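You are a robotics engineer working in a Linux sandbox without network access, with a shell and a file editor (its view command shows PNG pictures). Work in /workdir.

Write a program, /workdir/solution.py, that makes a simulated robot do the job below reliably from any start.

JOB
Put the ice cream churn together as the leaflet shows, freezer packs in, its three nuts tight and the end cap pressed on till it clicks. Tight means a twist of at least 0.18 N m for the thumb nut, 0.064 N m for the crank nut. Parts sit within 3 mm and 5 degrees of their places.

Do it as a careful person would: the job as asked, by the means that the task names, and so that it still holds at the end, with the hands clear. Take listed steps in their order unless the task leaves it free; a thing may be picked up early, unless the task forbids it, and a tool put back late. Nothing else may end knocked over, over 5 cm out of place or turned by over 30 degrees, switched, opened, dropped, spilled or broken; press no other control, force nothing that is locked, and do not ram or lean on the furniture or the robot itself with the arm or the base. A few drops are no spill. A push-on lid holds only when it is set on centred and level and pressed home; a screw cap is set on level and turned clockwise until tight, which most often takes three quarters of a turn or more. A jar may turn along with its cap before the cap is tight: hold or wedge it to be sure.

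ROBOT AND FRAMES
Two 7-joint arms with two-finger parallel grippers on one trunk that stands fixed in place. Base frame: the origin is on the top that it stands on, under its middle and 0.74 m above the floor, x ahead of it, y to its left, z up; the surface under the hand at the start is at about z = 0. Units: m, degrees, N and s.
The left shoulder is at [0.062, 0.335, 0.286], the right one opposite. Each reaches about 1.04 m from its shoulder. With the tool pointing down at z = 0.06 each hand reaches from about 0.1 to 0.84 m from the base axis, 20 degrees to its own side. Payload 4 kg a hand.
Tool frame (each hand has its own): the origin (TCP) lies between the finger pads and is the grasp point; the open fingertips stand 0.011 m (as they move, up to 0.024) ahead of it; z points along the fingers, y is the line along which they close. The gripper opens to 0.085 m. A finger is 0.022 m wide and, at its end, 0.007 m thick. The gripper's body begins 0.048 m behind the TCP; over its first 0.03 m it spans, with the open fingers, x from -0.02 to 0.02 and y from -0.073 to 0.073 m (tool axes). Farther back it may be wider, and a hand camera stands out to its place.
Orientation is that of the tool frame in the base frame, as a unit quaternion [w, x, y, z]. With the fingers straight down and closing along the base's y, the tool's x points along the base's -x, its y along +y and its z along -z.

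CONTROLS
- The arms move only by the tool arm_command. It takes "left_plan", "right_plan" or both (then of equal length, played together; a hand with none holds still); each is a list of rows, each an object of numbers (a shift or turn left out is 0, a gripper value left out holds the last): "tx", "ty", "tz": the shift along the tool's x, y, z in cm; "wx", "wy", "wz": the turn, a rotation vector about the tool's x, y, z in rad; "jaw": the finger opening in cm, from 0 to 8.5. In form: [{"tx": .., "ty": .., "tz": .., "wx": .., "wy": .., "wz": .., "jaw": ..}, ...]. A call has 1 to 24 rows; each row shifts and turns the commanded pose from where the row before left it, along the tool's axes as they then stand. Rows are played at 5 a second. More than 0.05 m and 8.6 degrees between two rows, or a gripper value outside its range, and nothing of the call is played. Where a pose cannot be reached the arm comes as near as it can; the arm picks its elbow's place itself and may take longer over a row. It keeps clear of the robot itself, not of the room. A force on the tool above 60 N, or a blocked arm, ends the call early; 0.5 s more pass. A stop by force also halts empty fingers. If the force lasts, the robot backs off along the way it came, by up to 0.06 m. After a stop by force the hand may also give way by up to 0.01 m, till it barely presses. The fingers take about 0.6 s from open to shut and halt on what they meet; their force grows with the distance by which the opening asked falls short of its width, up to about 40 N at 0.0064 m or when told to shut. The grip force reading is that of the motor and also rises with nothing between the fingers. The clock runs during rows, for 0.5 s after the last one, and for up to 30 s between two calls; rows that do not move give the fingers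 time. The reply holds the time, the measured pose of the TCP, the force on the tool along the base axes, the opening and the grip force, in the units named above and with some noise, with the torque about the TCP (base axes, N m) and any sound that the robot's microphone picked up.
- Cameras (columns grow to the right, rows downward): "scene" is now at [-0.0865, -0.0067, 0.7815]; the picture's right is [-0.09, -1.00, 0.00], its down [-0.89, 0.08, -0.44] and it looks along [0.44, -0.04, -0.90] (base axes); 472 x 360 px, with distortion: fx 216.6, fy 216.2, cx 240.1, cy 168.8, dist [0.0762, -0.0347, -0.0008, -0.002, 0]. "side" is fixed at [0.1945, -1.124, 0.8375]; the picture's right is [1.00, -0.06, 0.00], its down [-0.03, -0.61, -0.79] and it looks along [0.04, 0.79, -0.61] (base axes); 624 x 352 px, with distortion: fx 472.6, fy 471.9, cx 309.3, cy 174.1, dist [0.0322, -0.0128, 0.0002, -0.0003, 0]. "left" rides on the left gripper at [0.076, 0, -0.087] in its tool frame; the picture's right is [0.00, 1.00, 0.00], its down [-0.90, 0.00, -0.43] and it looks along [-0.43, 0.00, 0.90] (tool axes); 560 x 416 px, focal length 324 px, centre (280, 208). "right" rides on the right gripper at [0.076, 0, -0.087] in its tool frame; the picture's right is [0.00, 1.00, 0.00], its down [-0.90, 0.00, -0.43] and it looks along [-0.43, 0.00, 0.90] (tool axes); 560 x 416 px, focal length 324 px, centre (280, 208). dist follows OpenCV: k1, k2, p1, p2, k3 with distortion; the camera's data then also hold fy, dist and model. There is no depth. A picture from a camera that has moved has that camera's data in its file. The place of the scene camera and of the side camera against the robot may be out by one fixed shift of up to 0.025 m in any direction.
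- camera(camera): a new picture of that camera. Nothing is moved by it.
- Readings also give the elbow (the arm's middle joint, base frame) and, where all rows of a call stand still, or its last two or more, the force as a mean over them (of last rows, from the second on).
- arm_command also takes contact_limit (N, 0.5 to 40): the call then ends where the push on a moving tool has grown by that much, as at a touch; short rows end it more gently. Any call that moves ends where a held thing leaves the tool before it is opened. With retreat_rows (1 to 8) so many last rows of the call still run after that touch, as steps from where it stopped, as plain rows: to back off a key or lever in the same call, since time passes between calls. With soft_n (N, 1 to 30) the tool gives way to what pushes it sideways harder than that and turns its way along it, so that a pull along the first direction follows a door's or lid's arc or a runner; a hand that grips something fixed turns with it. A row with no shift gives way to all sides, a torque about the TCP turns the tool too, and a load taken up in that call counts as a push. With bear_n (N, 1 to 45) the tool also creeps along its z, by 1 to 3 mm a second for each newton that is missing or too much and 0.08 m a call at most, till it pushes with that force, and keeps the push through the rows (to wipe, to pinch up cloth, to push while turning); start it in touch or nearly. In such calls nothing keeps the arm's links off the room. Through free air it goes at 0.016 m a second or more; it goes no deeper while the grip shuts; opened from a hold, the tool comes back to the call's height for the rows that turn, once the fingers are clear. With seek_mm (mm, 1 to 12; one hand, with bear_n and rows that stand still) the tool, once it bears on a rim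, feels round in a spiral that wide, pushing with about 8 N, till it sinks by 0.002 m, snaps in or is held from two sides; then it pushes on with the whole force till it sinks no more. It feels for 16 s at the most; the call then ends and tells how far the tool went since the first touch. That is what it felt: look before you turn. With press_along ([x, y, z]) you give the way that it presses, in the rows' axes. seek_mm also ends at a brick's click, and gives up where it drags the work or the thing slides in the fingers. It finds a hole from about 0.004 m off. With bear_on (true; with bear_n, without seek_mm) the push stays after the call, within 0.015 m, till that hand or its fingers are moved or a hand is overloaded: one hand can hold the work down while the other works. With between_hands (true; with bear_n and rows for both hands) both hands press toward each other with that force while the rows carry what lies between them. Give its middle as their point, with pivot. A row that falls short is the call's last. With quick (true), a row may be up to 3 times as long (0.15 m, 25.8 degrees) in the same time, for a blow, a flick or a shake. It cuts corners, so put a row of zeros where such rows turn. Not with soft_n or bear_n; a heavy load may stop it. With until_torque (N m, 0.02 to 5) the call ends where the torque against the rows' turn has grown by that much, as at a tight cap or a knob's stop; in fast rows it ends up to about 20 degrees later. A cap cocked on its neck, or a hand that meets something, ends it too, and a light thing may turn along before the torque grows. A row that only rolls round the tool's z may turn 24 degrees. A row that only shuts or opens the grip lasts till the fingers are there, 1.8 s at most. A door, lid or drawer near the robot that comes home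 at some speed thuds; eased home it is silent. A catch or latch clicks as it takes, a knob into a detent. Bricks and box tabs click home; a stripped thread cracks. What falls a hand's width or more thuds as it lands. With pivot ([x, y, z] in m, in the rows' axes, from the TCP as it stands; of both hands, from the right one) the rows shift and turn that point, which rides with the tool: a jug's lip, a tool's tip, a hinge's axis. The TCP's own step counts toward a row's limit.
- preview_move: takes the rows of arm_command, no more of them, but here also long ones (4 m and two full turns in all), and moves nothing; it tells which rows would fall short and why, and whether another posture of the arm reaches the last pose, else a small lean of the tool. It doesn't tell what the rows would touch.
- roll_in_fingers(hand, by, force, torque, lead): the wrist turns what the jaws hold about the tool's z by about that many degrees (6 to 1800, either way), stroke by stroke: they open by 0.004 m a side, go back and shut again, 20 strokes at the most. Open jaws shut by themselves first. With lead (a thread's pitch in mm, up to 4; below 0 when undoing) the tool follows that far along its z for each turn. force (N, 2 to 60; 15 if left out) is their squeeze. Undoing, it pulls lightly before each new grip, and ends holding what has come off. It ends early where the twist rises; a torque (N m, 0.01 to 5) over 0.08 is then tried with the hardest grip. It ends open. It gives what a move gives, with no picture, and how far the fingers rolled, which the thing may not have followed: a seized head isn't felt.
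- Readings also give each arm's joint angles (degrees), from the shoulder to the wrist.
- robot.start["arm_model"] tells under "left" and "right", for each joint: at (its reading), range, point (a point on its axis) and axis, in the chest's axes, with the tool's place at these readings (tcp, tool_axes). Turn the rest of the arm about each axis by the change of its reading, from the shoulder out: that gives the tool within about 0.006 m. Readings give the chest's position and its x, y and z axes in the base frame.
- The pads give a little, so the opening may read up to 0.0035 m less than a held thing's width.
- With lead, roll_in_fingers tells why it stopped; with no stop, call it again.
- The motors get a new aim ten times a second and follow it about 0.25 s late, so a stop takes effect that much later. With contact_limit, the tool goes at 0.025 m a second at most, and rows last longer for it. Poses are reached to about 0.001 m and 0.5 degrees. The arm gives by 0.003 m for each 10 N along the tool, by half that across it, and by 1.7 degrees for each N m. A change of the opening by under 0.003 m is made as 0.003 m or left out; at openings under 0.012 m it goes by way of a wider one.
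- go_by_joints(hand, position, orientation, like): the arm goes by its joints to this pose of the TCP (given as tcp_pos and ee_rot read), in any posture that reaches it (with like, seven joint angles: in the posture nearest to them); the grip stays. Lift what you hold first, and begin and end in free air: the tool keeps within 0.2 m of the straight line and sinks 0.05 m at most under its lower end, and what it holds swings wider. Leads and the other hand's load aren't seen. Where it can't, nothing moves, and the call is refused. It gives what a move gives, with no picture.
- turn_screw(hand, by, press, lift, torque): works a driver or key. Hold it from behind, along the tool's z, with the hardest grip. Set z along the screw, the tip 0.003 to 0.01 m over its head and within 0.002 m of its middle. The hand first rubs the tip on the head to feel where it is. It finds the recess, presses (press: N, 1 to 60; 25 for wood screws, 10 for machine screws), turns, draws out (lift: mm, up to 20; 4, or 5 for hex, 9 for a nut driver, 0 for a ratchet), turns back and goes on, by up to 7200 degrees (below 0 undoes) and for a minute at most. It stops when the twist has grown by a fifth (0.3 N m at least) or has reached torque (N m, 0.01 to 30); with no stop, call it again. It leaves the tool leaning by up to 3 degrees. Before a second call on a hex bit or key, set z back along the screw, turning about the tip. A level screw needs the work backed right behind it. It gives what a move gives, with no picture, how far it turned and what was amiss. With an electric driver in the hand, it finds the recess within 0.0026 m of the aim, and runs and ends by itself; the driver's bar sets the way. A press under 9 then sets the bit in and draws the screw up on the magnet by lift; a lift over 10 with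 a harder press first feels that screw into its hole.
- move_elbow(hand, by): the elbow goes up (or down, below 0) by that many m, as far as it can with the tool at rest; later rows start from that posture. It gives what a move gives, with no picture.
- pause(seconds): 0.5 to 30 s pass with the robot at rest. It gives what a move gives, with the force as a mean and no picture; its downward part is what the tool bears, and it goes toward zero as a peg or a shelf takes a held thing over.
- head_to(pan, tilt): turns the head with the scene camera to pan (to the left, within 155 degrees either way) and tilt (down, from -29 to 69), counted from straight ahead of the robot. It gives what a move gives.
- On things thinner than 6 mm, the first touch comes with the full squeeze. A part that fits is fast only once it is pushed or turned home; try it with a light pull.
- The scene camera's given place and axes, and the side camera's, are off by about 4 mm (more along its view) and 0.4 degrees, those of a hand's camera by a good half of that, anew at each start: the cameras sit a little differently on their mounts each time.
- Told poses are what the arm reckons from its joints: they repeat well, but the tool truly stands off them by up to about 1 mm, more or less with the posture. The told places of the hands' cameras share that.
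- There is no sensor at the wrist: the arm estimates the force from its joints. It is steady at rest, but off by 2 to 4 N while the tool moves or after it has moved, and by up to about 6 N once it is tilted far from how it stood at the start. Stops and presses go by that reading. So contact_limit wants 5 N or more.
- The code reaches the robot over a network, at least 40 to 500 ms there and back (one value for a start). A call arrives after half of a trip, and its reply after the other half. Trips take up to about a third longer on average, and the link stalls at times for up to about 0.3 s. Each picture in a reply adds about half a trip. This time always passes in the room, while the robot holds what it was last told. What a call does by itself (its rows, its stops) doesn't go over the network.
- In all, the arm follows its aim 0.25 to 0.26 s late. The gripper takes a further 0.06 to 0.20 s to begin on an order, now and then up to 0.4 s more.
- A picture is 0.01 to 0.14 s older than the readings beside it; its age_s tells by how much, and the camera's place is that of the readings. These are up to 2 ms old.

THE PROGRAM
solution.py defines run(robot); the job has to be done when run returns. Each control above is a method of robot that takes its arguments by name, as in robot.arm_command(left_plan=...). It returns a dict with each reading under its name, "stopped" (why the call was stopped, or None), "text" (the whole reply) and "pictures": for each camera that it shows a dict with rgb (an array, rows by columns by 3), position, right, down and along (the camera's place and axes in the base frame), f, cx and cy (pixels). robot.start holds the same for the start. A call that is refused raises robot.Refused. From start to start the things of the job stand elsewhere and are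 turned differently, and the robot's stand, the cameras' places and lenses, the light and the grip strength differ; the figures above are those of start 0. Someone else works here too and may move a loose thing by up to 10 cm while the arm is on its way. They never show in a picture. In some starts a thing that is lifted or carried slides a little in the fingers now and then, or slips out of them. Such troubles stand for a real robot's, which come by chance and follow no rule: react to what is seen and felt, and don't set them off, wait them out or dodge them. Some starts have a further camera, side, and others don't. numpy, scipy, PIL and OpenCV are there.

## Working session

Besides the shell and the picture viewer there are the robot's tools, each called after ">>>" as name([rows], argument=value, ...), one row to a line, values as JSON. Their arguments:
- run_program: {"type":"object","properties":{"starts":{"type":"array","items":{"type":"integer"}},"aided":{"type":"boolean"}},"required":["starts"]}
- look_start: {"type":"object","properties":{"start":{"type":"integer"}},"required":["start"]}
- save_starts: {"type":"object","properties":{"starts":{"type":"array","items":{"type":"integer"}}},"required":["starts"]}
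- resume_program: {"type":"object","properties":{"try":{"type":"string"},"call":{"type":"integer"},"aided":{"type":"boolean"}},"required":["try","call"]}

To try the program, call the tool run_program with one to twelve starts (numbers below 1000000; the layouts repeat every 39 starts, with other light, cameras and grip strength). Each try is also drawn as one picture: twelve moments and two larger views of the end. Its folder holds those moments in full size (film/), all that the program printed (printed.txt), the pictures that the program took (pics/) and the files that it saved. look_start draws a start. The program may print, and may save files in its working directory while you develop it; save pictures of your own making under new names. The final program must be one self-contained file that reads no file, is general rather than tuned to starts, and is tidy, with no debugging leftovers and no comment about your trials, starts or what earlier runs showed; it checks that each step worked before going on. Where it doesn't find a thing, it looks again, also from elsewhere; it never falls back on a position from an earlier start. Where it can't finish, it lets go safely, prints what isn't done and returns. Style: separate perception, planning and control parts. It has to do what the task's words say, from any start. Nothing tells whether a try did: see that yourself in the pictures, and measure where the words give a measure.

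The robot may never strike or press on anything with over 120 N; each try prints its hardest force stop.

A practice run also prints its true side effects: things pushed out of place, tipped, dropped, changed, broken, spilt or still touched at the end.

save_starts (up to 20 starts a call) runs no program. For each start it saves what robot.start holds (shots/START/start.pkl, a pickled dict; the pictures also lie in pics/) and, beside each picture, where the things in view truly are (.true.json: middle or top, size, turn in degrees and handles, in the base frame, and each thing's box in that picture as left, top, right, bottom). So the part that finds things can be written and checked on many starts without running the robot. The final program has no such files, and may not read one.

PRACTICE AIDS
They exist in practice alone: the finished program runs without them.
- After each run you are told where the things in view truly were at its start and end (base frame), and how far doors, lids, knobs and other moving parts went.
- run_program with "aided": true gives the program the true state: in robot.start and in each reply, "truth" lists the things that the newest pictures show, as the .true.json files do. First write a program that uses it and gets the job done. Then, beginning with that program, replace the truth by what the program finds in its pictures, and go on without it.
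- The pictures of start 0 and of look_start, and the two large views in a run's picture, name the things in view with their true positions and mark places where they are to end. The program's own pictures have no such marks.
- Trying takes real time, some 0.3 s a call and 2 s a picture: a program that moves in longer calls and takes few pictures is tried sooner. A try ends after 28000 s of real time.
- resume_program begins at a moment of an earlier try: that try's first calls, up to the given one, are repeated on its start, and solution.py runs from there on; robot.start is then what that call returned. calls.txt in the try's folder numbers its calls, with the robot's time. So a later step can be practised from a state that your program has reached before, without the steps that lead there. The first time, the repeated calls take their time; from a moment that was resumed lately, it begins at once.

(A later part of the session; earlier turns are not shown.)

>>> run_program(starts=[336,337,338,339,340,341,342,343,344,345,346,347])

```text
start 336: the program ran to its end; ended at 1427 s after 496 calls; force stops 1, the hardest at 80 N; side effects: none; picture: runs/042_start336/film.png
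truly, at the start (base frame, m): churn tub middle [0.338, 0.258, 0.084], turned -176.0 degrees; cream can middle [0.457, 0.559, 0.067], turned -71.0 degrees; dasher shaft middle [0.447, 0.45, 0.101], turned -87.0 degrees; paddle middle [0.197, -0.01, 0.022], turned 35.0 degrees; paddle middle [0.34, -0.01, 0.022], turned -45.0 degrees; paddle middle [0.46, -0.017, 0.022], turned -111.0 degrees; can lid middle [0.259, 0.549, 0.019], turned -87.0 degrees; freezer pack middle [0.206, 0.435, 0.063], turned -87.0 degrees; freezer pack middle [0.349, 0.537, 0.063], turned -37.0 degrees; freezer pack middle [0.325, 0.443, 0.063], turned -87.0 degrees; freezer pack middle [0.385, 0.446, 0.063], turned -87.0 degrees; bridge middle [0.34, 0.085, 0.022], turned 0.0 degrees; bushing middle [0.173, -0.144, 0.012], turned -98.0 degrees; crank middle [0.264, -0.134, 0.04], turned 98.0 degrees; crank grip middle [0.409, -0.143, 0.031], turned -140.0 degrees; thumb nut middle [0.199, 0.635, 0.015], turned -87.0 degrees
truly, at the end (base frame, m): churn tub middle [0.338, 0.258, 0.084], turned -176.0 degrees; cream can middle [0.337, 0.259, 0.071], turned -111.0 degrees; dasher shaft middle [0.337, 0.259, 0.107], turned -132.0 degrees; paddle middle [0.337, 0.259, 0.077], turned 44.0 degrees; paddle middle [0.337, 0.259, 0.049], turned -46.0 degrees; can lid middle [0.338, 0.258, 0.135], turned -139.0 degrees; freezer pack middle [0.292, 0.299, 0.067], turned -131.0 degrees; freezer pack middle [0.379, 0.306, 0.067], turned -41.0 degrees; freezer pack middle [0.384, 0.218, 0.067], turned -131.0 degrees; freezer pack middle [0.297, 0.212, 0.067], turned 139.0 degrees; bridge middle [0.337, 0.258, 0.153], turned 4.0 degrees; bushing middle [0.337, 0.258, 0.158], turned 34.0 degrees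; crank middle [0.362, 0.236, 0.198], turned -42.0 degrees; crank grip middle [0.388, 0.212, 0.197], turned -107.0 degrees; thumb nut middle [0.442, 0.265, 0.164], turned -171.0 degrees; thumb nut middle [0.234, 0.251, 0.164], turned -179.0 degrees

start 337: the program ran to its end; ended at 1493 s after 496 calls; force stops 0; side effects: none; picture: runs/042_start337/film.png
truly, at the start (base frame, m): churn tub middle [0.293, -0.132, 0.084], turned -91.0 degrees; cream can middle [0.481, 0.22, 0.067], turned 143.0 degrees; dasher shaft middle [0.462, 0.05, 0.101], turned -90.0 degrees; paddle middle [0.188, -0.4, 0.022], turned 156.0 degrees; paddle middle [0.302, -0.452, 0.022], turned 83.0 degrees; paddle middle [0.425, -0.394, 0.022], turned -173.0 degrees; can lid middle [0.22, 0.16, 0.019], turned -148.0 degrees; freezer pack middle [0.22, 0.05, 0.063], turned -90.0 degrees; freezer pack middle [0.443, -0.067, 0.027], turned 93.0 degrees; freezer pack middle [0.339, 0.254, 0.063], turned 12.0 degrees; freezer pack middle [0.392, 0.114, 0.063], turned -49.0 degrees; bridge middle [0.341, -0.314, 0.022], turned -3.0 degrees; bushing middle [0.18, -0.294, 0.012], turned 48.0 degrees; crank middle [0.218, -0.547, 0.04], turned 22.0 degrees; crank grip middle [0.419, -0.553, 0.031], turned -167.0 degrees; thumb nut middle [0.115, 0.235, 0.007], turned -90.0 degrees
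truly, at the end (base frame, m): churn tub middle [0.293, -0.132, 0.084], turned -90.0 degrees; cream can middle [0.292, -0.133, 0.071], turned 172.0 degrees; dasher shaft middle [0.292, -0.132, 0.107], turned -111.0 degrees; paddle middle [0.292, -0.132, 0.105], turned 158.0 degrees; paddle middle [0.292, -0.133, 0.077], turned 161.0 degrees; paddle middle [0.292, -0.133, 0.049], turned -110.0 degrees; can lid middle [0.293, -0.132, 0.135], turned -178.0 degrees; freezer pack middle [0.248, -0.175, 0.067], turned -46.0 degrees; freezer pack middle [0.336, -0.088, 0.067], turned 134.0 degrees; freezer pack middle [0.336, -0.175, 0.067], turned 45.0 degrees; freezer pack middle [0.249, -0.088, 0.067], turned -135.0 degrees; bridge middle [0.293, -0.132, 0.153], turned 90.0 degrees; bushing middle [0.293, -0.132, 0.158], turned -90.0 degrees; crank middle [0.305, -0.1, 0.198], turned 69.0 degrees; crank grip middle [0.317, -0.068, 0.197], turned -97.0 degrees; thumb nut middle [0.292, -0.236, 0.164], turned -143.0 degrees

start 338: the program ran to its end; ended at 1777 s after 635 calls; force stops 0; side effects: none; picture: runs/042_start338/film.png
truly, at the start (base frame, m): churn tub middle [0.28, -0.141, 0.084], turned -172.0 degrees; cream can middle [0.428, 0.211, 0.067], turned 80.0 degrees; dasher shaft middle [0.448, 0.036, 0.101], turned -91.0 degrees; paddle middle [0.213, -0.4, 0.022], turned 34.0 degrees; paddle middle [0.34, -0.41, 0.022], turned -45.0 degrees; paddle middle [0.503, -0.421, 0.02], turned 54.0 degrees; can lid middle [0.268, 0.148, 0.019], turned -91.0 degrees; freezer pack middle [0.206, 0.039, 0.063], turned -91.0 degrees; freezer pack middle [0.556, 0.112, 0.027], turned 167.0 degrees; freezer pack middle [0.389, 0.116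, 0.063], turned -157.0 degrees; freezer pack middle [0.386, 0.037, 0.063], turned -91.0 degrees; bridge middle [0.34, -0.315, 0.022], turned 0.0 degrees; bushing middle [0.225, -0.485, 0.017], turned -90.0 degrees; crank middle [0.319, -0.497, 0.04], turned 0.0 degrees; crank grip middle [0.451, -0.515, 0.031], turned -15.0 degrees; thumb nut middle [0.076, 0.169, 0.007], turned -25.0 degrees
truly, at the end (base frame, m): churn tub middle [0.281, -0.141, 0.084], turned -172.0 degrees; cream can middle [0.28, -0.142, 0.071], turned 88.0 degrees; dasher shaft middle [0.28, -0.141, 0.107], turned -113.0 degrees; paddle middle [0.28, -0.141, 0.105], turned 71.0 degrees; paddle middle [0.28, -0.141, 0.077], turned -19.0 degrees; paddle middle [0.28, -0.141, 0.049], turned 160.0 degrees; can lid middle [0.28, -0.141, 0.135], turned -113.0 degrees; freezer pack middle [0.331, -0.178, 0.067], turned 53.0 degrees; freezer pack middle [0.231, -0.103, 0.067], turned 54.0 degrees; freezer pack middle [0.244, -0.191, 0.067], turned 144.0 degrees; freezer pack middle [0.318, -0.091, 0.067], turned -36.0 degrees; bridge middle [0.28, -0.141, 0.153], turned 8.0 degrees; bushing middle [0.28, -0.14, 0.158], turned -142.0 degrees; crank middle [0.293, -0.109, 0.198], turned 67.0 degrees; crank grip middle [0.306, -0.076, 0.197], turned 69.0 degrees; thumb nut middle [0.383, -0.126, 0.164], turned 162.0 degrees

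start 339: the program ran to its end; ended at 1562 s after 501 calls; force stops 0; side effects: none; picture: runs/042_start339/film.png
truly, at the start (base frame, m): churn tub middle [0.282, 0.256, 0.084], turned -95.0 degrees; cream can middle [0.473, 0.595, 0.067], turned 125.0 degrees; dasher shaft middle [0.462, 0.45, 0.101], turned -90.0 degrees; paddle middle [0.217, -0.046, 0.022], turned -36.0 degrees; paddle middle [0.316, -0.031, 0.022], turned -36.0 degrees; paddle middle [0.415, -0.016, 0.022], turned -36.0 degrees; can lid middle [0.084, 0.513, 0.011], turned 56.0 degrees; freezer pack middle [0.22, 0.45, 0.063], turned -90.0 degrees; freezer pack middle [0.357, 0.495, 0.063], turned 173.0 degrees; freezer pack middle [0.376, 0.552, 0.063], turned 104.0 degrees; freezer pack middle [0.311, 0.55, 0.063], turned -61.0 degrees; bridge middle [0.302, 0.063, 0.022], turned 9.0 degrees; bushing middle [0.214, -0.123, 0.017], turned -81.0 degrees; crank middle [0.308, -0.12, 0.04], turned 9.0 degrees; crank grip middle [0.462, -0.099, 0.031], turned 117.0 degrees; thumb nut middle [0.176, 0.657, 0.007], turned -157.0 degrees
truly, at the end (base frame, m): churn tub middle [0.283, 0.257, 0.084], turned -93.0 degrees; cream can middle [0.283, 0.256, 0.071], turned -3.0 degrees; dasher shaft middle [0.283, 0.257, 0.107], turned -67.0 degrees; paddle middle [0.283, 0.257, 0.105], turned 19.0 degrees; paddle middle [0.283, 0.256, 0.077], turned 18.0 degrees; paddle middle [0.283, 0.256, 0.049], turned 20.0 degrees; can lid middle [0.282, 0.257, 0.135], turned 36.0 degrees; freezer pack middle [0.329, 0.299, 0.067], turned -48.0 degrees; freezer pack middle [0.242, 0.303, 0.067], turned 42.0 degrees; freezer pack middle [0.237, 0.217, 0.067], turned 132.0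 degrees; freezer pack middle [0.324, 0.211, 0.067], turned -139.0 degrees; bridge middle [0.282, 0.258, 0.153], turned 87.0 degrees; bushing middle [0.282, 0.258, 0.158], turned -33.0 degrees; crank middle [0.269, 0.289, 0.198], turned 113.0 degrees; crank grip middle [0.255, 0.32, 0.197], turned 149.0 degrees; thumb nut middle [0.277, 0.154, 0.164], turned 58.0 degrees

start 340: the program ran to its end; ended at 1782 s after 571 calls; force stops 0; side effects: none; picture: runs/042_start340/film.png
truly, at the start (base frame, m): churn tub middle [0.292, -0.043, 0.084], turned -92.0 degrees; cream can middle [0.486, 0.272, 0.067], turned -120.0 degrees; dasher shaft middle [0.462, 0.15, 0.101], turned -90.0 degrees; paddle middle [0.228, -0.314, 0.022], turned -48.0 degrees; paddle middle [0.328, -0.32, 0.022], turned -48.0 degrees; paddle middle [0.433, -0.427, 0.022], turned -88.0 degrees; can lid middle [0.24, 0.238, 0.019], turned -90.0 degrees; freezer pack middle [0.22, 0.15, 0.063], turned -90.0 degrees; freezer pack middle [0.28, 0.15, 0.063], turned -90.0 degrees; freezer pack middle [0.421, 0.044, 0.011], turned 132.0 degrees; freezer pack middle [0.344, 0.342, 0.063], turned 179.0 degrees; bridge middle [0.334, -0.225, 0.022], turned -3.0 degrees; bushing middle [0.416, -0.352, 0.017], turned -32.0 degrees; crank middle [0.302, -0.406, 0.04], turned -3.0 degrees; crank grip middle [0.358, -0.474, 0.031], turned 49.0 degrees; thumb nut middle [0.086, 0.223, 0.007], turned 144.0 degrees
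truly, at the end (base frame, m): churn tub middle [0.293, -0.043, 0.084], turned -93.0 degrees; cream can middle [0.293, -0.042, 0.071], turned -169.0 degrees; dasher shaft middle [0.293, -0.042, 0.107], turned -167.0 degrees; paddle middle [0.293, -0.042, 0.049], turned 10.0 degrees; paddle middle [0.293, -0.043, 0.105], turned 9.0 degrees; paddle middle [0.293, -0.042, 0.077], turned 9.0 degrees; can lid middle [0.293, -0.043, 0.135], turned -104.0 degrees; freezer pack middle [0.251, 0.003, 0.067], turned -137.0 degrees; freezer pack middle [0.247, -0.085, 0.067], turned 132.0 degrees; freezer pack middle [0.339, -0.001, 0.067], turned -47.0 degrees; freezer pack middle [0.335, -0.089, 0.067], turned 43.0 degrees; bridge middle [0.293, -0.043, 0.153], turned -93.0 degrees; bushing middle [0.293, -0.043, 0.158], turned 27.0 degrees; crank middle [0.301, -0.076, 0.198], turned -77.0 degrees; crank grip middle [0.309, -0.11, 0.197], turned 147.0 degrees; thumb nut middle [0.297, 0.061, 0.164], turned 154.0 degrees

start 341: the program ran to its end; ended at 1633 s after 553 calls; force stops 0; side effects: none; picture: runs/042_start341/film.png
truly, at the start (base frame, m): churn tub middle [0.253, -0.06, 0.084], turned -4.0 degrees; cream can middle [0.383, 0.317, 0.067], turned 20.0 degrees; dasher shaft middle [0.471, 0.163, 0.101], turned -88.0 degrees; paddle middle [0.327, -0.444, 0.022], turned -4.0 degrees; paddle middle [0.34, -0.31, 0.022], turned -45.0 degrees; paddle middle [0.44, -0.31, 0.022], turned -45.0 degrees; can lid middle [0.247, 0.261, 0.019], turned -135.0 degrees; freezer pack middle [0.229, 0.154, 0.063], turned -88.0 degrees; freezer pack middle [0.289, 0.156, 0.063], turned -88.0 degrees; freezer pack middle [0.349, 0.158,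 0.063], turned -88.0 degrees; freezer pack middle [0.45, 0.064, 0.055], turned -116.0 degrees; bridge middle [0.34, -0.215, 0.022], turned 0.0 degrees; bushing middle [0.192, -0.205, 0.017], turned -77.0 degrees; crank middle [0.511, -0.503, 0.01], turned 37.0 degrees; crank grip middle [0.177, -0.46, 0.023], turned 165.0 degrees; thumb nut middle [0.226, 0.354, 0.015], turned -88.0 degrees
truly, at the end (base frame, m): churn tub middle [0.253, -0.06, 0.084], turned -3.0 degrees; cream can middle [0.252, -0.06, 0.071], turned -44.0 degrees; dasher shaft middle [0.253, -0.06, 0.107], turned -158.0 degrees; paddle middle [0.253, -0.06, 0.077], turned 109.0 degrees; paddle middle [0.253, -0.06, 0.105], turned 21.0 degrees; paddle middle [0.252, -0.06, 0.049], turned 19.0 degrees; can lid middle [0.253, -0.06, 0.135], turned -151.0 degrees; freezer pack middle [0.3, -0.019, 0.067], turned -48.0 degrees; freezer pack middle [0.295, -0.106, 0.067], turned -139.0 degrees; freezer pack middle [0.212, -0.013, 0.067], turned -138.0 degrees; freezer pack middle [0.207, -0.101, 0.067], turned 133.0 degrees; bridge middle [0.253, -0.06, 0.153], turned -4.0 degrees; bushing middle [0.254, -0.06, 0.158], turned -67.0 degrees; crank middle [0.285, -0.047, 0.198], turned 22.0 degrees; crank grip middle [0.317, -0.034, 0.197], turned -173.0 degrees; thumb nut middle [0.15, -0.054, 0.164], turned -168.0 degrees

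start 342: the program ran to its end; ended at 2267 s after 758 calls; force stops 0; side effects: none; picture: runs/042_start342/film.png
truly, at the start (base frame, m): churn tub middle [0.275, -0.045, 0.084], turned -91.0 degrees; cream can middle [0.476, 0.348, 0.067], turned -150.0 degrees; dasher shaft middle [0.462, 0.15, 0.101], turned -90.0 degrees; paddle middle [0.185, -0.328, 0.021], turned 58.0 degrees; paddle middle [0.373, -0.303, 0.022], turned 111.0 degrees; paddle middle [0.481, -0.364, 0.022], turned 103.0 degrees; can lid middle [0.28, 0.26, 0.019], turned -90.0 degrees; freezer pack middle [0.117, 0.104, 0.011], turned 104.0 degrees; freezer pack middle [0.28, 0.15, 0.063], turned -90.0 degrees; freezer pack middle [0.451, 0.066, 0.055], turned -66.0 degrees; freezer pack middle [0.361, 0.246, 0.063], turned 111.0 degrees; bridge middle [0.34, -0.215, 0.022], turned 0.0 degrees; bushing middle [0.237, -0.445, 0.017], turned -84.0 degrees; crank middle [0.319, -0.397, 0.04], turned 0.0 degrees; crank grip middle [0.53, -0.443, 0.011], turned -95.0 degrees; thumb nut middle [0.18, 0.339, 0.009], turned -10.0 degrees
truly, at the end (base frame, m): churn tub middle [0.275, -0.045, 0.084], turned -91.0 degrees; cream can middle [0.274, -0.045, 0.071], turned 150.0 degrees; dasher shaft middle [0.274, -0.045, 0.107], turned -152.0 degrees; paddle middle [0.274, -0.044, 0.105], turned 27.0 degrees; paddle middle [0.274, -0.045, 0.077], turned 118.0 degrees; paddle middle [0.274, -0.045, 0.049], turned -152.0 degrees; can lid middle [0.275, -0.045, 0.135], turned -106.0 degrees; freezer pack middle [0.319, -0.001, 0.067], turned 134.0 degrees; freezer pack middle [0.23, -0.087, 0.067], turned -46.0 degrees; freezer pack middle [0.232, 0.0, 0.067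], turned -135.0 degrees; freezer pack middle [0.318, -0.089, 0.067], turned 44.0 degrees; bridge middle [0.275, -0.044, 0.153], turned 89.0 degrees; bushing middle [0.274, -0.044, 0.158], turned -151.0 degrees; crank middle [0.305, -0.029, 0.198], turned 27.0 degrees; crank grip middle [0.335, -0.013, 0.197], turned 173.0 degrees; thumb nut middle [0.273, -0.149, 0.164], turned 162.0 degrees

start 343: the program ran to its end; ended at 1744 s after 642 calls; force stops 0; side effects: none; picture: runs/042_start343/film.png
truly, at the start (base frame, m): churn tub middle [0.331, -0.038, 0.084], turned -90.0 degrees; cream can middle [0.466, 0.35, 0.067], turned 102.0 degrees; dasher shaft middle [0.462, 0.15, 0.101], turned -90.0 degrees; paddle middle [0.182, -0.317, 0.021], turned 119.0 degrees; paddle middle [0.34, -0.31, 0.022], turned -45.0 degrees; paddle middle [0.486, -0.321, 0.022], turned 115.0 degrees; can lid middle [0.057, 0.181, 0.011], turned 113.0 degrees; freezer pack middle [0.22, 0.15, 0.063], turned -90.0 degrees; freezer pack middle [0.332, 0.203, 0.063], turned 12.0 degrees; freezer pack middle [0.45, 0.046, 0.011], turned 141.0 degrees; freezer pack middle [0.447, 0.245, 0.063], turned -56.0 degrees; bridge middle [0.34, -0.215, 0.022], turned 0.0 degrees; bushing middle [0.179, -0.478, 0.009], turned -163.0 degrees; crank middle [0.36, -0.404, 0.04], turned 11.0 degrees; crank grip middle [0.304, -0.458, 0.031], turned 6.0 degrees; thumb nut middle [0.225, 0.35, 0.015], turned -90.0 degrees
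truly, at the end (base frame, m): churn tub middle [0.33, -0.037, 0.084], turned -91.0 degrees; cream can middle [0.33, -0.038, 0.071], turned 40.0 degrees; dasher shaft middle [0.33, -0.038, 0.107], turned -173.0 degrees; paddle middle [0.33, -0.038, 0.105], turned 91.0 degrees; paddle middle [0.33, -0.038, 0.077], turned 1.0 degrees; paddle middle [0.33, -0.039, 0.049], turned -179.0 degrees; can lid middle [0.33, -0.038, 0.135], turned 96.0 degrees; freezer pack middle [0.375, -0.081, 0.067], turned -136.0 degrees; freezer pack middle [0.374, 0.006, 0.067], turned -45.0 degrees; freezer pack middle [0.286, -0.08, 0.067], turned -46.0 degrees; freezer pack middle [0.287, 0.008, 0.067], turned -136.0 degrees; bridge middle [0.33, -0.038, 0.153], turned 90.0 degrees; bushing middle [0.33, -0.038, 0.158], turned 178.0 degrees; crank middle [0.326, -0.004, 0.198], turned 97.0 degrees; crank grip middle [0.321, 0.03, 0.197], turned 84.0 degrees; thumb nut middle [0.329, -0.141, 0.164], turned -152.0 degrees

start 344: the program ran to its end; ended at 1607 s after 553 calls; force stops 0; side effects: none; picture: runs/042_start344/film.png
truly, at the start (base frame, m): churn tub middle [0.294, -0.132, 0.084], turned -92.0 degrees; cream can middle [0.384, 0.25, 0.067], turned -85.0 degrees; dasher shaft middle [0.462, 0.05, 0.101], turned -90.0 degrees; paddle middle [0.199, -0.415, 0.022], turned 153.0 degrees; paddle middle [0.34, -0.41, 0.022], turned -45.0 degrees; paddle middle [0.476, -0.424, 0.022], turned -38.0 degrees; can lid middle [0.109, 0.189, 0.011], turned 73.0 degrees; freezer pack middle [0.126, 0.092, 0.011], turned 58.0 degrees; freezer pack middle [0.339, 0.127, 0.063], turned 91.0 degrees; freezer pack middle [0.34, 0.05, 0.063], turned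 -90.0 degrees; freezer pack middle [0.42, -0.053, 0.011], turned 130.0 degrees; bridge middle [0.34, -0.315, 0.022], turned 0.0 degrees; bushing middle [0.46, -0.53, 0.017], turned -143.0 degrees; crank middle [0.319, -0.497, 0.04], turned 0.0 degrees; crank grip middle [0.355, -0.543, 0.031], turned -44.0 degrees; thumb nut middle [0.225, 0.25, 0.015], turned -90.0 degrees
truly, at the end (base frame, m): churn tub middle [0.295, -0.132, 0.084], turned -92.0 degrees; cream can middle [0.294, -0.133, 0.071], turned -87.0 degrees; dasher shaft middle [0.294, -0.132, 0.107], turned -112.0 degrees; paddle middle [0.294, -0.132, 0.105], turned 163.0 degrees; paddle middle [0.294, -0.132, 0.077], turned -17.0 degrees; paddle middle [0.294, -0.133, 0.049], turned -18.0 degrees; can lid middle [0.294, -0.132, 0.135], turned 31.0 degrees; freezer pack middle [0.25, -0.175, 0.067], turned 133.0 degrees; freezer pack middle [0.34, -0.089, 0.067], turned 133.0 degrees; freezer pack middle [0.338, -0.177, 0.067], turned -137.0 degrees; freezer pack middle [0.252, -0.087, 0.067], turned -136.0 degrees; bridge middle [0.295, -0.131, 0.153], turned -92.0 degrees; bushing middle [0.295, -0.131, 0.158], turned -62.0 degrees; crank middle [0.307, -0.099, 0.198], turned 68.0 degrees; crank grip middle [0.32, -0.067, 0.197], turned 34.0 degrees; thumb nut middle [0.291, -0.236, 0.164], turned -45.0 degrees

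start 345: the program ran to its end; ended at 1414 s after 483 calls; force stops 0; side effects: none; picture: runs/042_start345/film.png
truly, at the start (base frame, m): churn tub middle [0.292, 0.155, 0.084], turned -93.0 degrees; cream can middle [0.371, 0.455, 0.067], turned -178.0 degrees; dasher shaft middle [0.462, 0.35, 0.101], turned -90.0 degrees; paddle middle [0.24, -0.11, 0.022], turned -45.0 degrees; paddle middle [0.34, -0.11, 0.022], turned -45.0 degrees; paddle middle [0.484, -0.124, 0.022], turned 67.0 degrees; can lid middle [0.245, 0.454, 0.019], turned -154.0 degrees; freezer pack middle [0.22, 0.35, 0.063], turned -90.0 degrees; freezer pack middle [0.427, 0.336, 0.063], turned -91.0 degrees; freezer pack middle [0.439, 0.552, 0.063], turned -14.0 degrees; freezer pack middle [0.479, 0.263, 0.055], turned 116.0 degrees; bridge middle [0.34, -0.015, 0.022], turned 0.0 degrees; bushing middle [0.224, -0.247, 0.017], turned 47.0 degrees; crank middle [0.319, -0.197, 0.04], turned 0.0 degrees; crank grip middle [0.396, -0.258, 0.031], turned -79.0 degrees; thumb nut middle [0.046, 0.415, 0.007], turned 178.0 degrees
truly, at the end (base frame, m): churn tub middle [0.292, 0.154, 0.084], turned -93.0 degrees; cream can middle [0.292, 0.155, 0.071], turned 103.0 degrees; dasher shaft middle [0.292, 0.156, 0.107], turned -142.0 degrees; paddle middle [0.292, 0.155, 0.077], turned -52.0 degrees; paddle middle [0.292, 0.155, 0.049], turned -52.0 degrees; paddle middle [0.292, 0.155, 0.105], turned 39.0 degrees; can lid middle [0.293, 0.155, 0.135], turned -129.0 degrees; freezer pack middle [0.34, 0.195, 0.067], turned -48.0 degrees; freezer pack middle [0.246, 0.112, 0.067], turned 132.0 degrees; freezer pack middle [0.334, 0.107, 0.067], turned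 -138.0 degrees; freezer pack middle [0.25, 0.2, 0.067], turned 41.0 degrees; bridge middle [0.293, 0.155, 0.153], turned -93.0 degrees; bushing middle [0.292, 0.155, 0.158], turned 87.0 degrees; crank middle [0.313, 0.129, 0.198], turned -52.0 degrees; crank grip middle [0.335, 0.102, 0.197], turned -14.0 degrees; thumb nut middle [0.287, 0.051, 0.164], turned 67.0 degrees

start 346: the program ran to its end; ended at 1497 s after 509 calls; force stops 0; side effects: none; picture: runs/042_start346/film.png
truly, at the start (base frame, m): churn tub middle [0.273, -0.045, 0.084], turned -91.0 degrees; cream can middle [0.455, 0.315, 0.067], turned -54.0 degrees; dasher shaft middle [0.459, 0.148, 0.101], turned -92.0 degrees; paddle middle [0.24, -0.31, 0.022], turned -45.0 degrees; paddle middle [0.34, -0.31, 0.022], turned -45.0 degrees; paddle middle [0.505, -0.425, 0.019], turned -48.0 degrees; can lid middle [0.297, 0.263, 0.019], turned 135.0 degrees; freezer pack middle [0.217, 0.156, 0.063], turned -92.0 degrees; freezer pack middle [0.277, 0.154, 0.063], turned -92.0 degrees; freezer pack middle [0.337, 0.152, 0.063], turned -92.0 degrees; freezer pack middle [0.432, 0.214, 0.063], turned 43.0 degrees; bridge middle [0.34, -0.215, 0.022], turned 0.0 degrees; bushing middle [0.327, -0.463, 0.017], turned -140.0 degrees; crank middle [0.319, -0.397, 0.04], turned 0.0 degrees; crank grip middle [0.399, -0.418, 0.031], turned -178.0 degrees; thumb nut middle [0.141, 0.246, 0.007], turned 13.0 degrees
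truly, at the end (base frame, m): churn tub middle [0.274, -0.045, 0.084], turned -91.0 degrees; cream can middle [0.273, -0.044, 0.071], turned -116.0 degrees; dasher shaft middle [0.274, -0.045, 0.107], turned -167.0 degrees; paddle middle [0.273, -0.044, 0.049], turned 12.0 degrees; paddle middle [0.274, -0.045, 0.077], turned 11.0 degrees; can lid middle [0.274, -0.045, 0.135], turned 125.0 degrees; freezer pack middle [0.229, -0.089, 0.067], turned -46.0 degrees; freezer pack middle [0.316, -0.091, 0.067], turned -137.0 degrees; freezer pack middle [0.231, -0.001, 0.067], turned -136.0 degrees; freezer pack middle [0.319, -0.002, 0.067], turned 135.0 degrees; bridge middle [0.273, -0.046, 0.153], turned 89.0 degrees; bushing middle [0.274, -0.046, 0.158], turned -61.0 degrees; crank middle [0.281, -0.079, 0.198], turned -77.0 degrees; crank grip middle [0.289, -0.112, 0.197], turned -112.0 degrees; thumb nut middle [0.276, 0.059, 0.164], turned -2.0 degrees; thumb nut middle [0.271, -0.149, 0.164], turned 14.0 degrees

start 347: the program ran to its end; ended at 1485 s after 478 calls; force stops 0; side effects: none; picture: runs/042_start347/film.png
truly, at the start (base frame, m): churn tub middle [0.254, 0.199, 0.084], turned -91.0 degrees; cream can middle [0.365, 0.582, 0.067], turned 20.0 degrees; dasher shaft middle [0.412, 0.4, 0.101], turned -90.0 degrees; paddle middle [0.203, -0.059, 0.022], turned -45.0 degrees; paddle middle [0.432, -0.197, 0.022], turned -96.0 degrees; paddle middle [0.383, -0.053, 0.022], turned 125.0 degrees; can lid middle [-0.004, 0.481, 0.011], turned -167.0 degrees; freezer pack middle [0.17, 0.4, 0.063], turned -90.0 degrees; freezer pack middle [0.23, 0.4, 0.063], turned -90.0 degrees; freezer pack middle [0.29, 0.4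, 0.063], turned -90.0 degrees; freezer pack middle [0.35, 0.4, 0.063], turned -90.0 degrees; bridge middle [0.303, 0.036, 0.022], turned 0.0 degrees; bushing middle [0.188, -0.134, 0.017], turned -90.0 degrees; crank middle [0.309, -0.197, 0.04], turned -82.0 degrees; crank grip middle [0.36, -0.182, 0.031], turned 49.0 degrees; thumb nut middle [0.126, 0.59, 0.007], turned 83.0 degrees
truly, at the end (base frame, m): churn tub middle [0.255, 0.198, 0.084], turned -91.0 degrees; cream can middle [0.254, 0.198, 0.071], turned -131.0 degrees; dasher shaft middle [0.254, 0.198, 0.107], turned -144.0 degrees; paddle middle [0.254, 0.198, 0.077], turned -57.0 degrees; paddle middle [0.254, 0.198, 0.105], turned -57.0 degrees; paddle middle [0.253, 0.198, 0.049], turned 126.0 degrees; can lid middle [0.254, 0.198, 0.135], turned 103.0 degrees; freezer pack middle [0.299, 0.242, 0.067], turned -46.0 degrees; freezer pack middle [0.298, 0.153, 0.067], turned -136.0 degrees; freezer pack middle [0.21, 0.155, 0.067], turned 134.0 degrees; freezer pack middle [0.211, 0.242, 0.067], turned -136.0 degrees; bridge middle [0.255, 0.199, 0.153], turned -91.0 degrees; bushing middle [0.254, 0.199, 0.158], turned -61.0 degrees; crank middle [0.282, 0.219, 0.198], turned 36.0 degrees; crank grip middle [0.309, 0.24, 0.197], turned 93.0 degrees; thumb nut middle [0.253, 0.094, 0.164], turned -54.0 degrees
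```

```bash
cd /workdir; head -c 600 runs/042_start336/calls.txt; echo; grep -n -i "force\|stop" runs/042_start336/calls.txt | cut -c1-220 | head -40; cat runs/042_*/printed.txt; cat src/70_arm.py
```

```text
1 4.1 s go_by_joints
2 8.1 s go_by_joints
3 12.5 s go_by_joints
4 16.7 s go_by_joints
5 16.8 s camera
6 18.8 s go_by_joints
7 18.9 s camera
8 21.2 s go_by_joints
9 21.3 s camera
10 23.6 s go_by_joints
11 23.7 s camera
12 26.4 s go_by_joints
13 26.5 s camera
14 28.7 s go_by_joints
15 28.8 s camera
16 31.1 s go_by_joints
17 33.4 s go_by_joints
18 33.5 s camera
19 35.9 s go_by_joints
20 36.0 s camera
21 38.7 s go_by_joints
22 38.8 s camera
23 41.1 s go_by_joints
24 41.2 s camera
25 43.5 s go_by_joints
26 43.6 s camera
27 45.5 s go_by_joints
28 45.6 s camera
29 79.0 s go_by_joints
30 82.2 s go_by_


# ======================================================================================
# Control: moves of one arm
# ======================================================================================

class Trouble(Exception):
    """A step did not go as planned."""


class Refusal(Trouble):
    """The robot did not take a move on."""


class Failure(Exception):
    """A step went wrong in a way that another try would not mend."""


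def poses_between(start, target, pace):
    """Even steps from one pose to another."""
    angle = np.degrees(np.linalg.norm(step_of(inverse(start) @ target)[3:]))
    count = int(max(gap(start, target) / pace, angle / 8)) + 1
    return [blend(start, target, (index + 1) / count) for index in range(count)]


def row_of(start, target):
    step = step_of(inverse(start) @ target) * [100, 100, 100, 1, 1, 1]
    return dict(zip(("tx", "ty", "tz", "wx", "wy", "wz"), step.tolist()))


@dataclass
class Load:
    """A thing in a hand, with its pose in the tool frame and the vain tries to set it down."""

    thing: Thing
    hold: Hold
    in_hand: np.ndarray
    balks: int = 0


class Arm:
    """An arm with its hand and its camera."""

    GIVE = 0.3 * MM

    def __init__(self, robot, side):
        self.robot, self.side, self.readings = robot, side, robot.start
        self.sign = 1 if side == "left" else -1
        self.kinematics = Kinematics(robot.start["arm_model"][side], robot.start["chest position"])
        self.camera = HandCamera(robot.start["pictures"][side], self.pose, self.opening)
        self.parking = shift(0.24, 0.66 * self.sign, 0.38) @ pointing(62 * self.sign)
        self.parking_joints = self.kinematics.solve(self.parking)
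        self.load, self.lost, self.heard_click = None, None, False

    @property
    def pose(self):
        w, x, y, z = self.readings[self.side + "_ee_rot"]
        return make_pose(Rotation.from_quat([x, y, z, w]).as_matrix(),
                         self.readings[self.side + "_tcp_pos"])

    @property
    def joints(self):
        return np.array(self.readings[self.side + "_joint angles"])

    @property
    def opening(self):
        return self.readings[self.side + "_width"]

    @property
    def burden(self):
        return self.load and (self.load.thing.kind, self.load.in_hand)

    @property
    def part(self):
        """The pose of the part in the hand."""
        return self.pose @ self.load.in_hand

    def hulls(self, joints=None):
        return self.kinematics.hulls(self.joints if joints is None else joints, self.opening)

    def look(self):
        reply = self.robot.camera(camera=self.side)
        self.listen(reply)
        return self.camera.view(reply["pictures"][self.side], self.opening)

    def listen(self, reply):
        self.heard_click |= any(sound in reply.get("text", "") for sound in ("snap", "click"))

    def call(self, control, **arguments):
        """Use a control of the robot and keep its readings; returns why it stopped, or None."""
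        try:
            self.readings = control(**arguments)
        except self.robot.Refused as refusal:
            raise Refusal(f"the {self.side} arm refused a move: {refusal}") from refusal
        self.listen(self.readings)
        stopped = self.readings["stopped"]
        if self.load and ("left the tool" in (stopped or "")
                          or self.opening < (self.load.hold.width - 3.2) * MM):
            self.load.thing.pose = self.part
            self.lost, self.load = self.load.thing, None
            raise Trouble(f"the {self.lost.kind.name} slipped out of the fingers")
        return stopped

    def play(self, rows, **options):
        """Play rows of any number; returns why they were stopped, or None."""
        for first in range(0, len(rows), 24):
            plan = {self.side + "_plan": rows[first:first + 24]}
            if stopped := self.call(self.robot.arm_command, **plan, **options):
                return stopped
        return None

    def _line(self, target, pace):
        """Rows for a straight move that eases into its end."""
        poses = [self.pose, *poses_between(self.pose, target, pace)]
        if gap(*poses[-2:]) > 0.012:
            poses[-1:] = [blend(*poses[-2:], share) for share in (0.6, 0.9, 1)]
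        return [row_of(a, b) for a, b in zip(poses, poses[1:])]

    def glide(self, target, jaw=None):
        """Move on a straight line through free air."""
        rows = self._line(target, 0.03)
        if jaw is not None:
            rows[0]["jaw"] = jaw * 100
        if stopped := self.play(rows):
            raise Trouble(f"the {self.side} arm was stopped: {stopped}")

    def feel(self, target, pace=0.005):
        """Move gently toward a pose; returns whether something was touched."""
        return bool(self.play(self._line(target, pace), contact_limit=7))

    def set_jaw(self, opening):
        self.play([{"jaw": float(np.clip(opening * 100, 0, 8.5))}])

    def follow(self, path):
        """Lead the tool through poses, as far as the preview allows; returns why it stopped."""
        poses = [self.pose]
        for pose in path:
            poses += poses_between(poses[-1], pose, 0.03)
        rows = [row_of(a, b) for a, b in zip(poses, poses[1:])]
        for first in range(0, len(rows), 24):
            piece = rows[first:first + 24]
            if "fall short" in self.robot.preview_move(**{self.side + "_plan": piece})["text"]:
                raise Refusal(f"the {self.side} arm cannot follow its way")
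            if stopped := self.play(piece):
                return stopped
        return None

    def swing_to(self, joints):
        """Move by the joints to a posture, or else lead the tool along the same curve."""
        path = [self.kinematics.forward(step)[2] for step in joint_path(self.joints, joints)[1:]]
        x, y, z, w = Rotation.from_matrix(path[-1][:3, :3]).as_quat().tolist()
        try:
            stopped = self.call(self.robot.go_by_joints, hand=self.side, like=joints.tolist(),
                                position=path[-1][:3, 3].tolist(), orientation=[w, x, y, z])
        except Refusal:
            stopped = self.follow(path)
        if stopped or gap(self.pose, path[-1]) > 0.02:
            raise Trouble(f"the {self.side} arm was stopped: {stopped or 'it fell short'}")

    def press(self, force, rows=None, **options):
        """Push straight down with a force, and take most of it off again."""
        down = (-self.pose[2, :3]).tolist()
        self.play(rows or [{"tz": 0}] * 10, bear_n=force, press_along=down, **options)
        self.play(self._line(raised(self.pose, 0.8 * self.GIVE * force), 0.003))

    def rock(self, force):
        """Push the part in the hand down while leaning it a little to all sides."""
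        rows = [{axis: sign * 0.025} for axis in ("wy", "wx", "wy")
                for sign in (1, 1, -1, -1, -1, -1, 1, 1)]
        self.press(force, rows, pivot=self.load.in_hand[:3, 3].tolist())

    def twist_on(self):
        """Turn the nut in the hand back and then half a turn on, under a light push."""
        step = -0.14 * self.load.in_hand[:3, 2]
        rows = [dict(zip(("wx", "wy", "wz"), (sign * step).tolist()))
                for sign in [-1] * 11 + [1] * 22]
        self.press(5, rows, pivot=self.load.in_hand[:3, 3].tolist())

    def roll(self, degrees, torque):
        """Turn a nut between the fingers; returns the degrees and whether it got that tight."""
        stopped = self.call(self.robot.roll_in_fingers, hand=self.side, by=degrees, force=15,
                            torque=torque, lead=float(np.sign(degrees) * THREAD / MM))
        rolled = np.copysign(self.readings.get("fingers rolled", degrees), degrees)
        return rolled, "torque asked for" in (stopped or "")
```

```bash
cd /workdir; for r in runs/040_start32[5-9] runs/040_start33[1-4]; do echo "-- $r"; awk '/^== step/{printf "\n%s:", $3} /refit v[0-9]* (shaft|crank) \[/{ split($0,a,/[\[\]]/); split(a[4],b," "); split(a[5],c," "); if (c[2]>0.55) printf " %s%s", substr($3,1,1), b[3]}' $r/log.txt | tail -14 | tr '\n' '|'; echo; done
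```

```text
-- runs/040_start325
5: s0.0 s0.5|6: s-0.1 s-0.1|7: s-0.2 s-1.9|8: s0.8|9: s0.4|10: s-0.2 s0.2|11: s0.4|12: s-0.2|13: s0.1 s-0.4|14: s0.2 s-0.6|15: s1.3 c-0.2|16: s-0.1 c0.2 c1.4|17: s1.9 c0.3 c-1.3|18: c0.5 c1.5 c0.8
-- runs/040_start326
6: s0.1 s0.2|7: s1.4 s-0.4|8:|8: s-1.0|9: s-0.4 s0.5|10: s0.3|11: s-0.7|12: s0.4|13: s0.2 s0.1|14: s0.7 s-0.0|15: s-0.4 s0.1 c-0.1|16: s2.9 c0.3 s-1.5 c0.4|17: s0.7 c-0.4 c-3.4|18: c0.2 c0.7 c0.2
-- runs/040_start327
5: s1.4|6: s1.0 s-0.1|7: s-0.8|8: s-0.2|9: s0.5|10: s0.1|11: s-0.0|12: s-0.7 s-1.3|13: s2.0 s2.7|14: s-1.4 s-1.0|15: s0.2 s-0.3 c-0.2|16: s-0.1 c-0.0 s1.5 c-0.5|17: s0.6 c1.2 c-2.9|18: c0.3 c0.3
-- runs/040_start328
5: s0.5 s0.0|6: s0.7 s0.0|7: s-0.4 s1.4|8: s-1.2 s3.0|9: s-1.6|10: s-1.6|11: s-0.4|12: s-0.0 s1.7 s-0.0|13: s-0.9|14: s0.4 s0.8|15: s1.9 c-0.1|16: c-0.1 s4.4 c1.5|17: s1.0 c0.2 c-0.6|18: c0.2 c1.4
-- runs/040_start329
5: s-0.1 s1.0 s-1.1|6: s-0.1 s0.1|7: s2.0 s-1.9|8: s0.5|9: s-0.2|10: s0.5 s-1.4|11: s-0.2|12: s0.8 s0.3|13: s-0.5|14: s1.3 s-2.0|15: s-0.2 c0.1|16: s1.7 c0.3 c0.1|17: s0.5 c0.0 c-4.9|18: c0.6 c1.1 c0.4
-- runs/040_start331
10:|10: s1.9 s-0.0|11:|11:|11:|11: s1.1|12: s-0.2 s-2.1|13: s1.3 s-0.4|14: s0.4 s2.2|15: s-0.2 c-0.0|16:|16: c-0.5 c0.8|17: s-1.2 c-0.2 c-2.7|18: c0.8 c1.9
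-- runs/040_start332
5: s-0.6|6: s-0.4 s0.2|7: s-0.2 s-0.7|8: s1.4 s1.1|9: s-0.8 s-1.2|10: s0.8|11: s-0.1|12:|13:|14: s0.3 s-1.2|15: s-4.1 c1.5|16: s1.8 c0.7 c0.7|17: s3.1 c-0.5 c-2.7|18: c0.4 c3.4 c0.4
-- runs/040_start333
6: s0.9 s-0.1|7:|8: s-0.4 s0.8|9: s-0.3|10: s0.2|11: s0.3|12: s-0.8 s0.8|13: s-0.2|14: s0.2 s0.1|15: s-4.4 c0.2|16: s0.8 c0.4|17: s1.8|17: s-0.9 c-7.3 c-2.8|18: c1.4 c3.6
-- runs/040_start334
5:|6: s-1.3|7: s0.2 s1.5|8: s-1.1 s0.5|9: s0.1|10: s0.2 s1.6|11: s-2.5|12: s-1.3 s1.2|13:|14: s1.2 s-1.0|15: c-0.4|16: c-0.0 s0.1 c1.0|17: s-2.5 c0.0 c-1.5|18: c-0.2 c3.0
```

```bash
cd /workdir; ls runs/042_start336 | head; awk 'NF>4' runs/042_start336/calls.txt | head; for s in 336 337; do awk '{c=substr($4,1,1); printf "%s", (c=="c"? "|" $1 " ":c)}' runs/042_start$s/calls.txt | tail -c 900; echo; echo; done; ls runs/042_start336/pics | wc -l; ls runs/042_start336/pics | tail -4; grep -h "force on the tool above\|too high\|overload" runs/0[34]*/log.txt | head -5; grep -h "  # " runs/0[34]*/log.txt | sed 's/.*stopped/stopped/' | sed 's/[0-9.]\+/N/g' | cut -c1-110 | sort | uniq -c | sort -rn | head -20
```

```text
calls.txt
film
film.png
pics
printed.txt
solution.py
gggg|5 g|7 g|9 g|11 g|13 g|15 gg|18 g|20 g|22 g|24 g|26 g|28 ggag|33 aaaaaga|41 aaaaaaa|49 aga|53 ag|56 aaaaag|63 aaaaaaa|71 aga|75 a|77 aaaaaag|85 aaaaaaa|93 aga|97 aaaaaa|104 g|106 aaaaag|113 aaaaaaa|121 aga|125 a|127 aaaaaag|135 aaaaaaa|143 aga|147 aaaaag|154 aaaaaaaaa|164 aga|168 aaaaaga|176 aaaaaaaa|185 aga|189 aaaaaga|197 aaaaaaaa|206 ag|209 aaaaag|216 aaaaaaaa|225 g|227 aaaaag|234 aaaaaaaa|243 aaga|248 aaaaag|255 aaaaaaa|263 aga|267 aaaaag|274 aaaaa|280 aaaaar|287 ar|290 ar|293 ar|296 ara|300 g|302 aaaaag|309 aaaaa|315 aaaaar|322 ar|325 ar|328 ar|331 ara|335 ga|338 a|340 aaaaaapapa|351 aaaaaag|359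 aaaaag|366 aaaaaaa|374 aga|378 a|380 aaaaaag|388 aaaaaaa|396 aga|400 a|402 aaaaaag|410 aaaaaaa|418 aga|422 aaaaag|429 aaaaa|435 aggaaaaaaaaaar|450 ar|453 ar|456 ar|459 araaa|465 gg|468 aaaaag|475 aaaaaaaaaa|486 aaaaaa|493 gg

gg|3 g|5 g|7 g|9 g|11 g|13 gg|16 g|18 g|20 g|22 g|24 g|26 ag|29 aaaaaga|37 aaaaaaa|45 aga|49 aaaaag|56 aaaaaaa|64 aga|68 aaaaag|75 aaaaaaa|83 aga|87 aaaaag|94 aaaaaaa|102 aggaaggga|112 a|114 aaaaaaga|123 aaaaaaa|131 agggg|137 aaaaag|144 aaaaaaaaa|154 aga|158 aaaaaga|166 aaaaaaaa|175 ag|178 aaaaaga|186 aaaaaaaa|195 aga|199 aaaaag|206 aaaaaaaa|215 aga|219 a|221 aaaaaaga|230 aaaaggggg|240 aaaaag|247 aaaaaaaa|256 ggag|261 aaaaag|268 aaaaaaa|276 aga|280 aaaaag|287 aaaaa|293 aaaaar|300 ar|303 ar|306 ar|309 ara|313 g|315 aaaaag|322 aaaaa|328 aaaaar|335 ar|338 ar|341 ar|344 ara|348 ggggg|354 aaaaaggg|363 aaaag|369 aaaaag|376 aaaaaaa|384 aggg|389 a|391 aaaaaag|399 aaaaaaa|407 ga|410 aaaaag|417 aaaaaaa|425 aga|429 aaaaag|436 aaaaa|442 aggaaaaaaaaaar|457 ar|460 ar|463 ar|466 araaa|472 ggga|477 aaaaag|484 aaaaaaaaa|494 gg

192
541_right.json
541_right.png
549_right.json
549_right.png
    865 stopped in row N (left hand): the force on the tool changed by as much as was asked; the commanded pose now li
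    619 stopped in row N (right hand): the force on the tool changed by as much as was asked; the commanded pose now l
    358 stopped: the twist at the wrist rose to the torque asked for
     27 stopped in row N (left hand): the held thing left the tool; the commanded pose is now the measured one
     26 stopped in row N (right hand): the held thing left the tool; the commanded pose is now the measured one
     18   # N arm_ r {'bear_n': N} F [N -N N]  heard: snap
     17 stopped in row N (left hand): it sank and bears again, or is held from two sides; the commanded pose is now th
     17   # N arm_ r {'bear_n': N} F [N N N]  heard: snap
     12   # N arm_ l {'bear_n': N} F [N -N N]  heard: snap
     11 stopped (left hand): the held thing left the tool; the commanded pose is now the measured one
      8   # N roll l {'by': N, 'force': N, 'torque': N, 'lead': N} F [-N N N]  fingers rolled: N|strokes: N
      7 stopped (right hand): the held thing left the tool; the commanded pose is now the measured one
      7   # N roll l {'by': N, 'force': N, 'torque': N, 'lead': N} F [N N -N]  fingers rolled: N|strokes: N
      6   # N roll l {'by': N, 'force': N, 'torque': N, 'lead': N} F [N -N N]  fingers rolled: N|strokes: N
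      6   # N arm_ r {} F [N N N]  heard: thud
      6   # N arm_ r {} F [N -N N]  heard: thud
      6   # N arm_ r {} F [-N N -N]  heard: thud
      6   # N arm_ l {} F [N N -N]  heard: thud
      6   # N arm_ l {} F [-N N N]  heard: thud
      6   # N arm_ l {} F [-N N -N]  heard: thud
```

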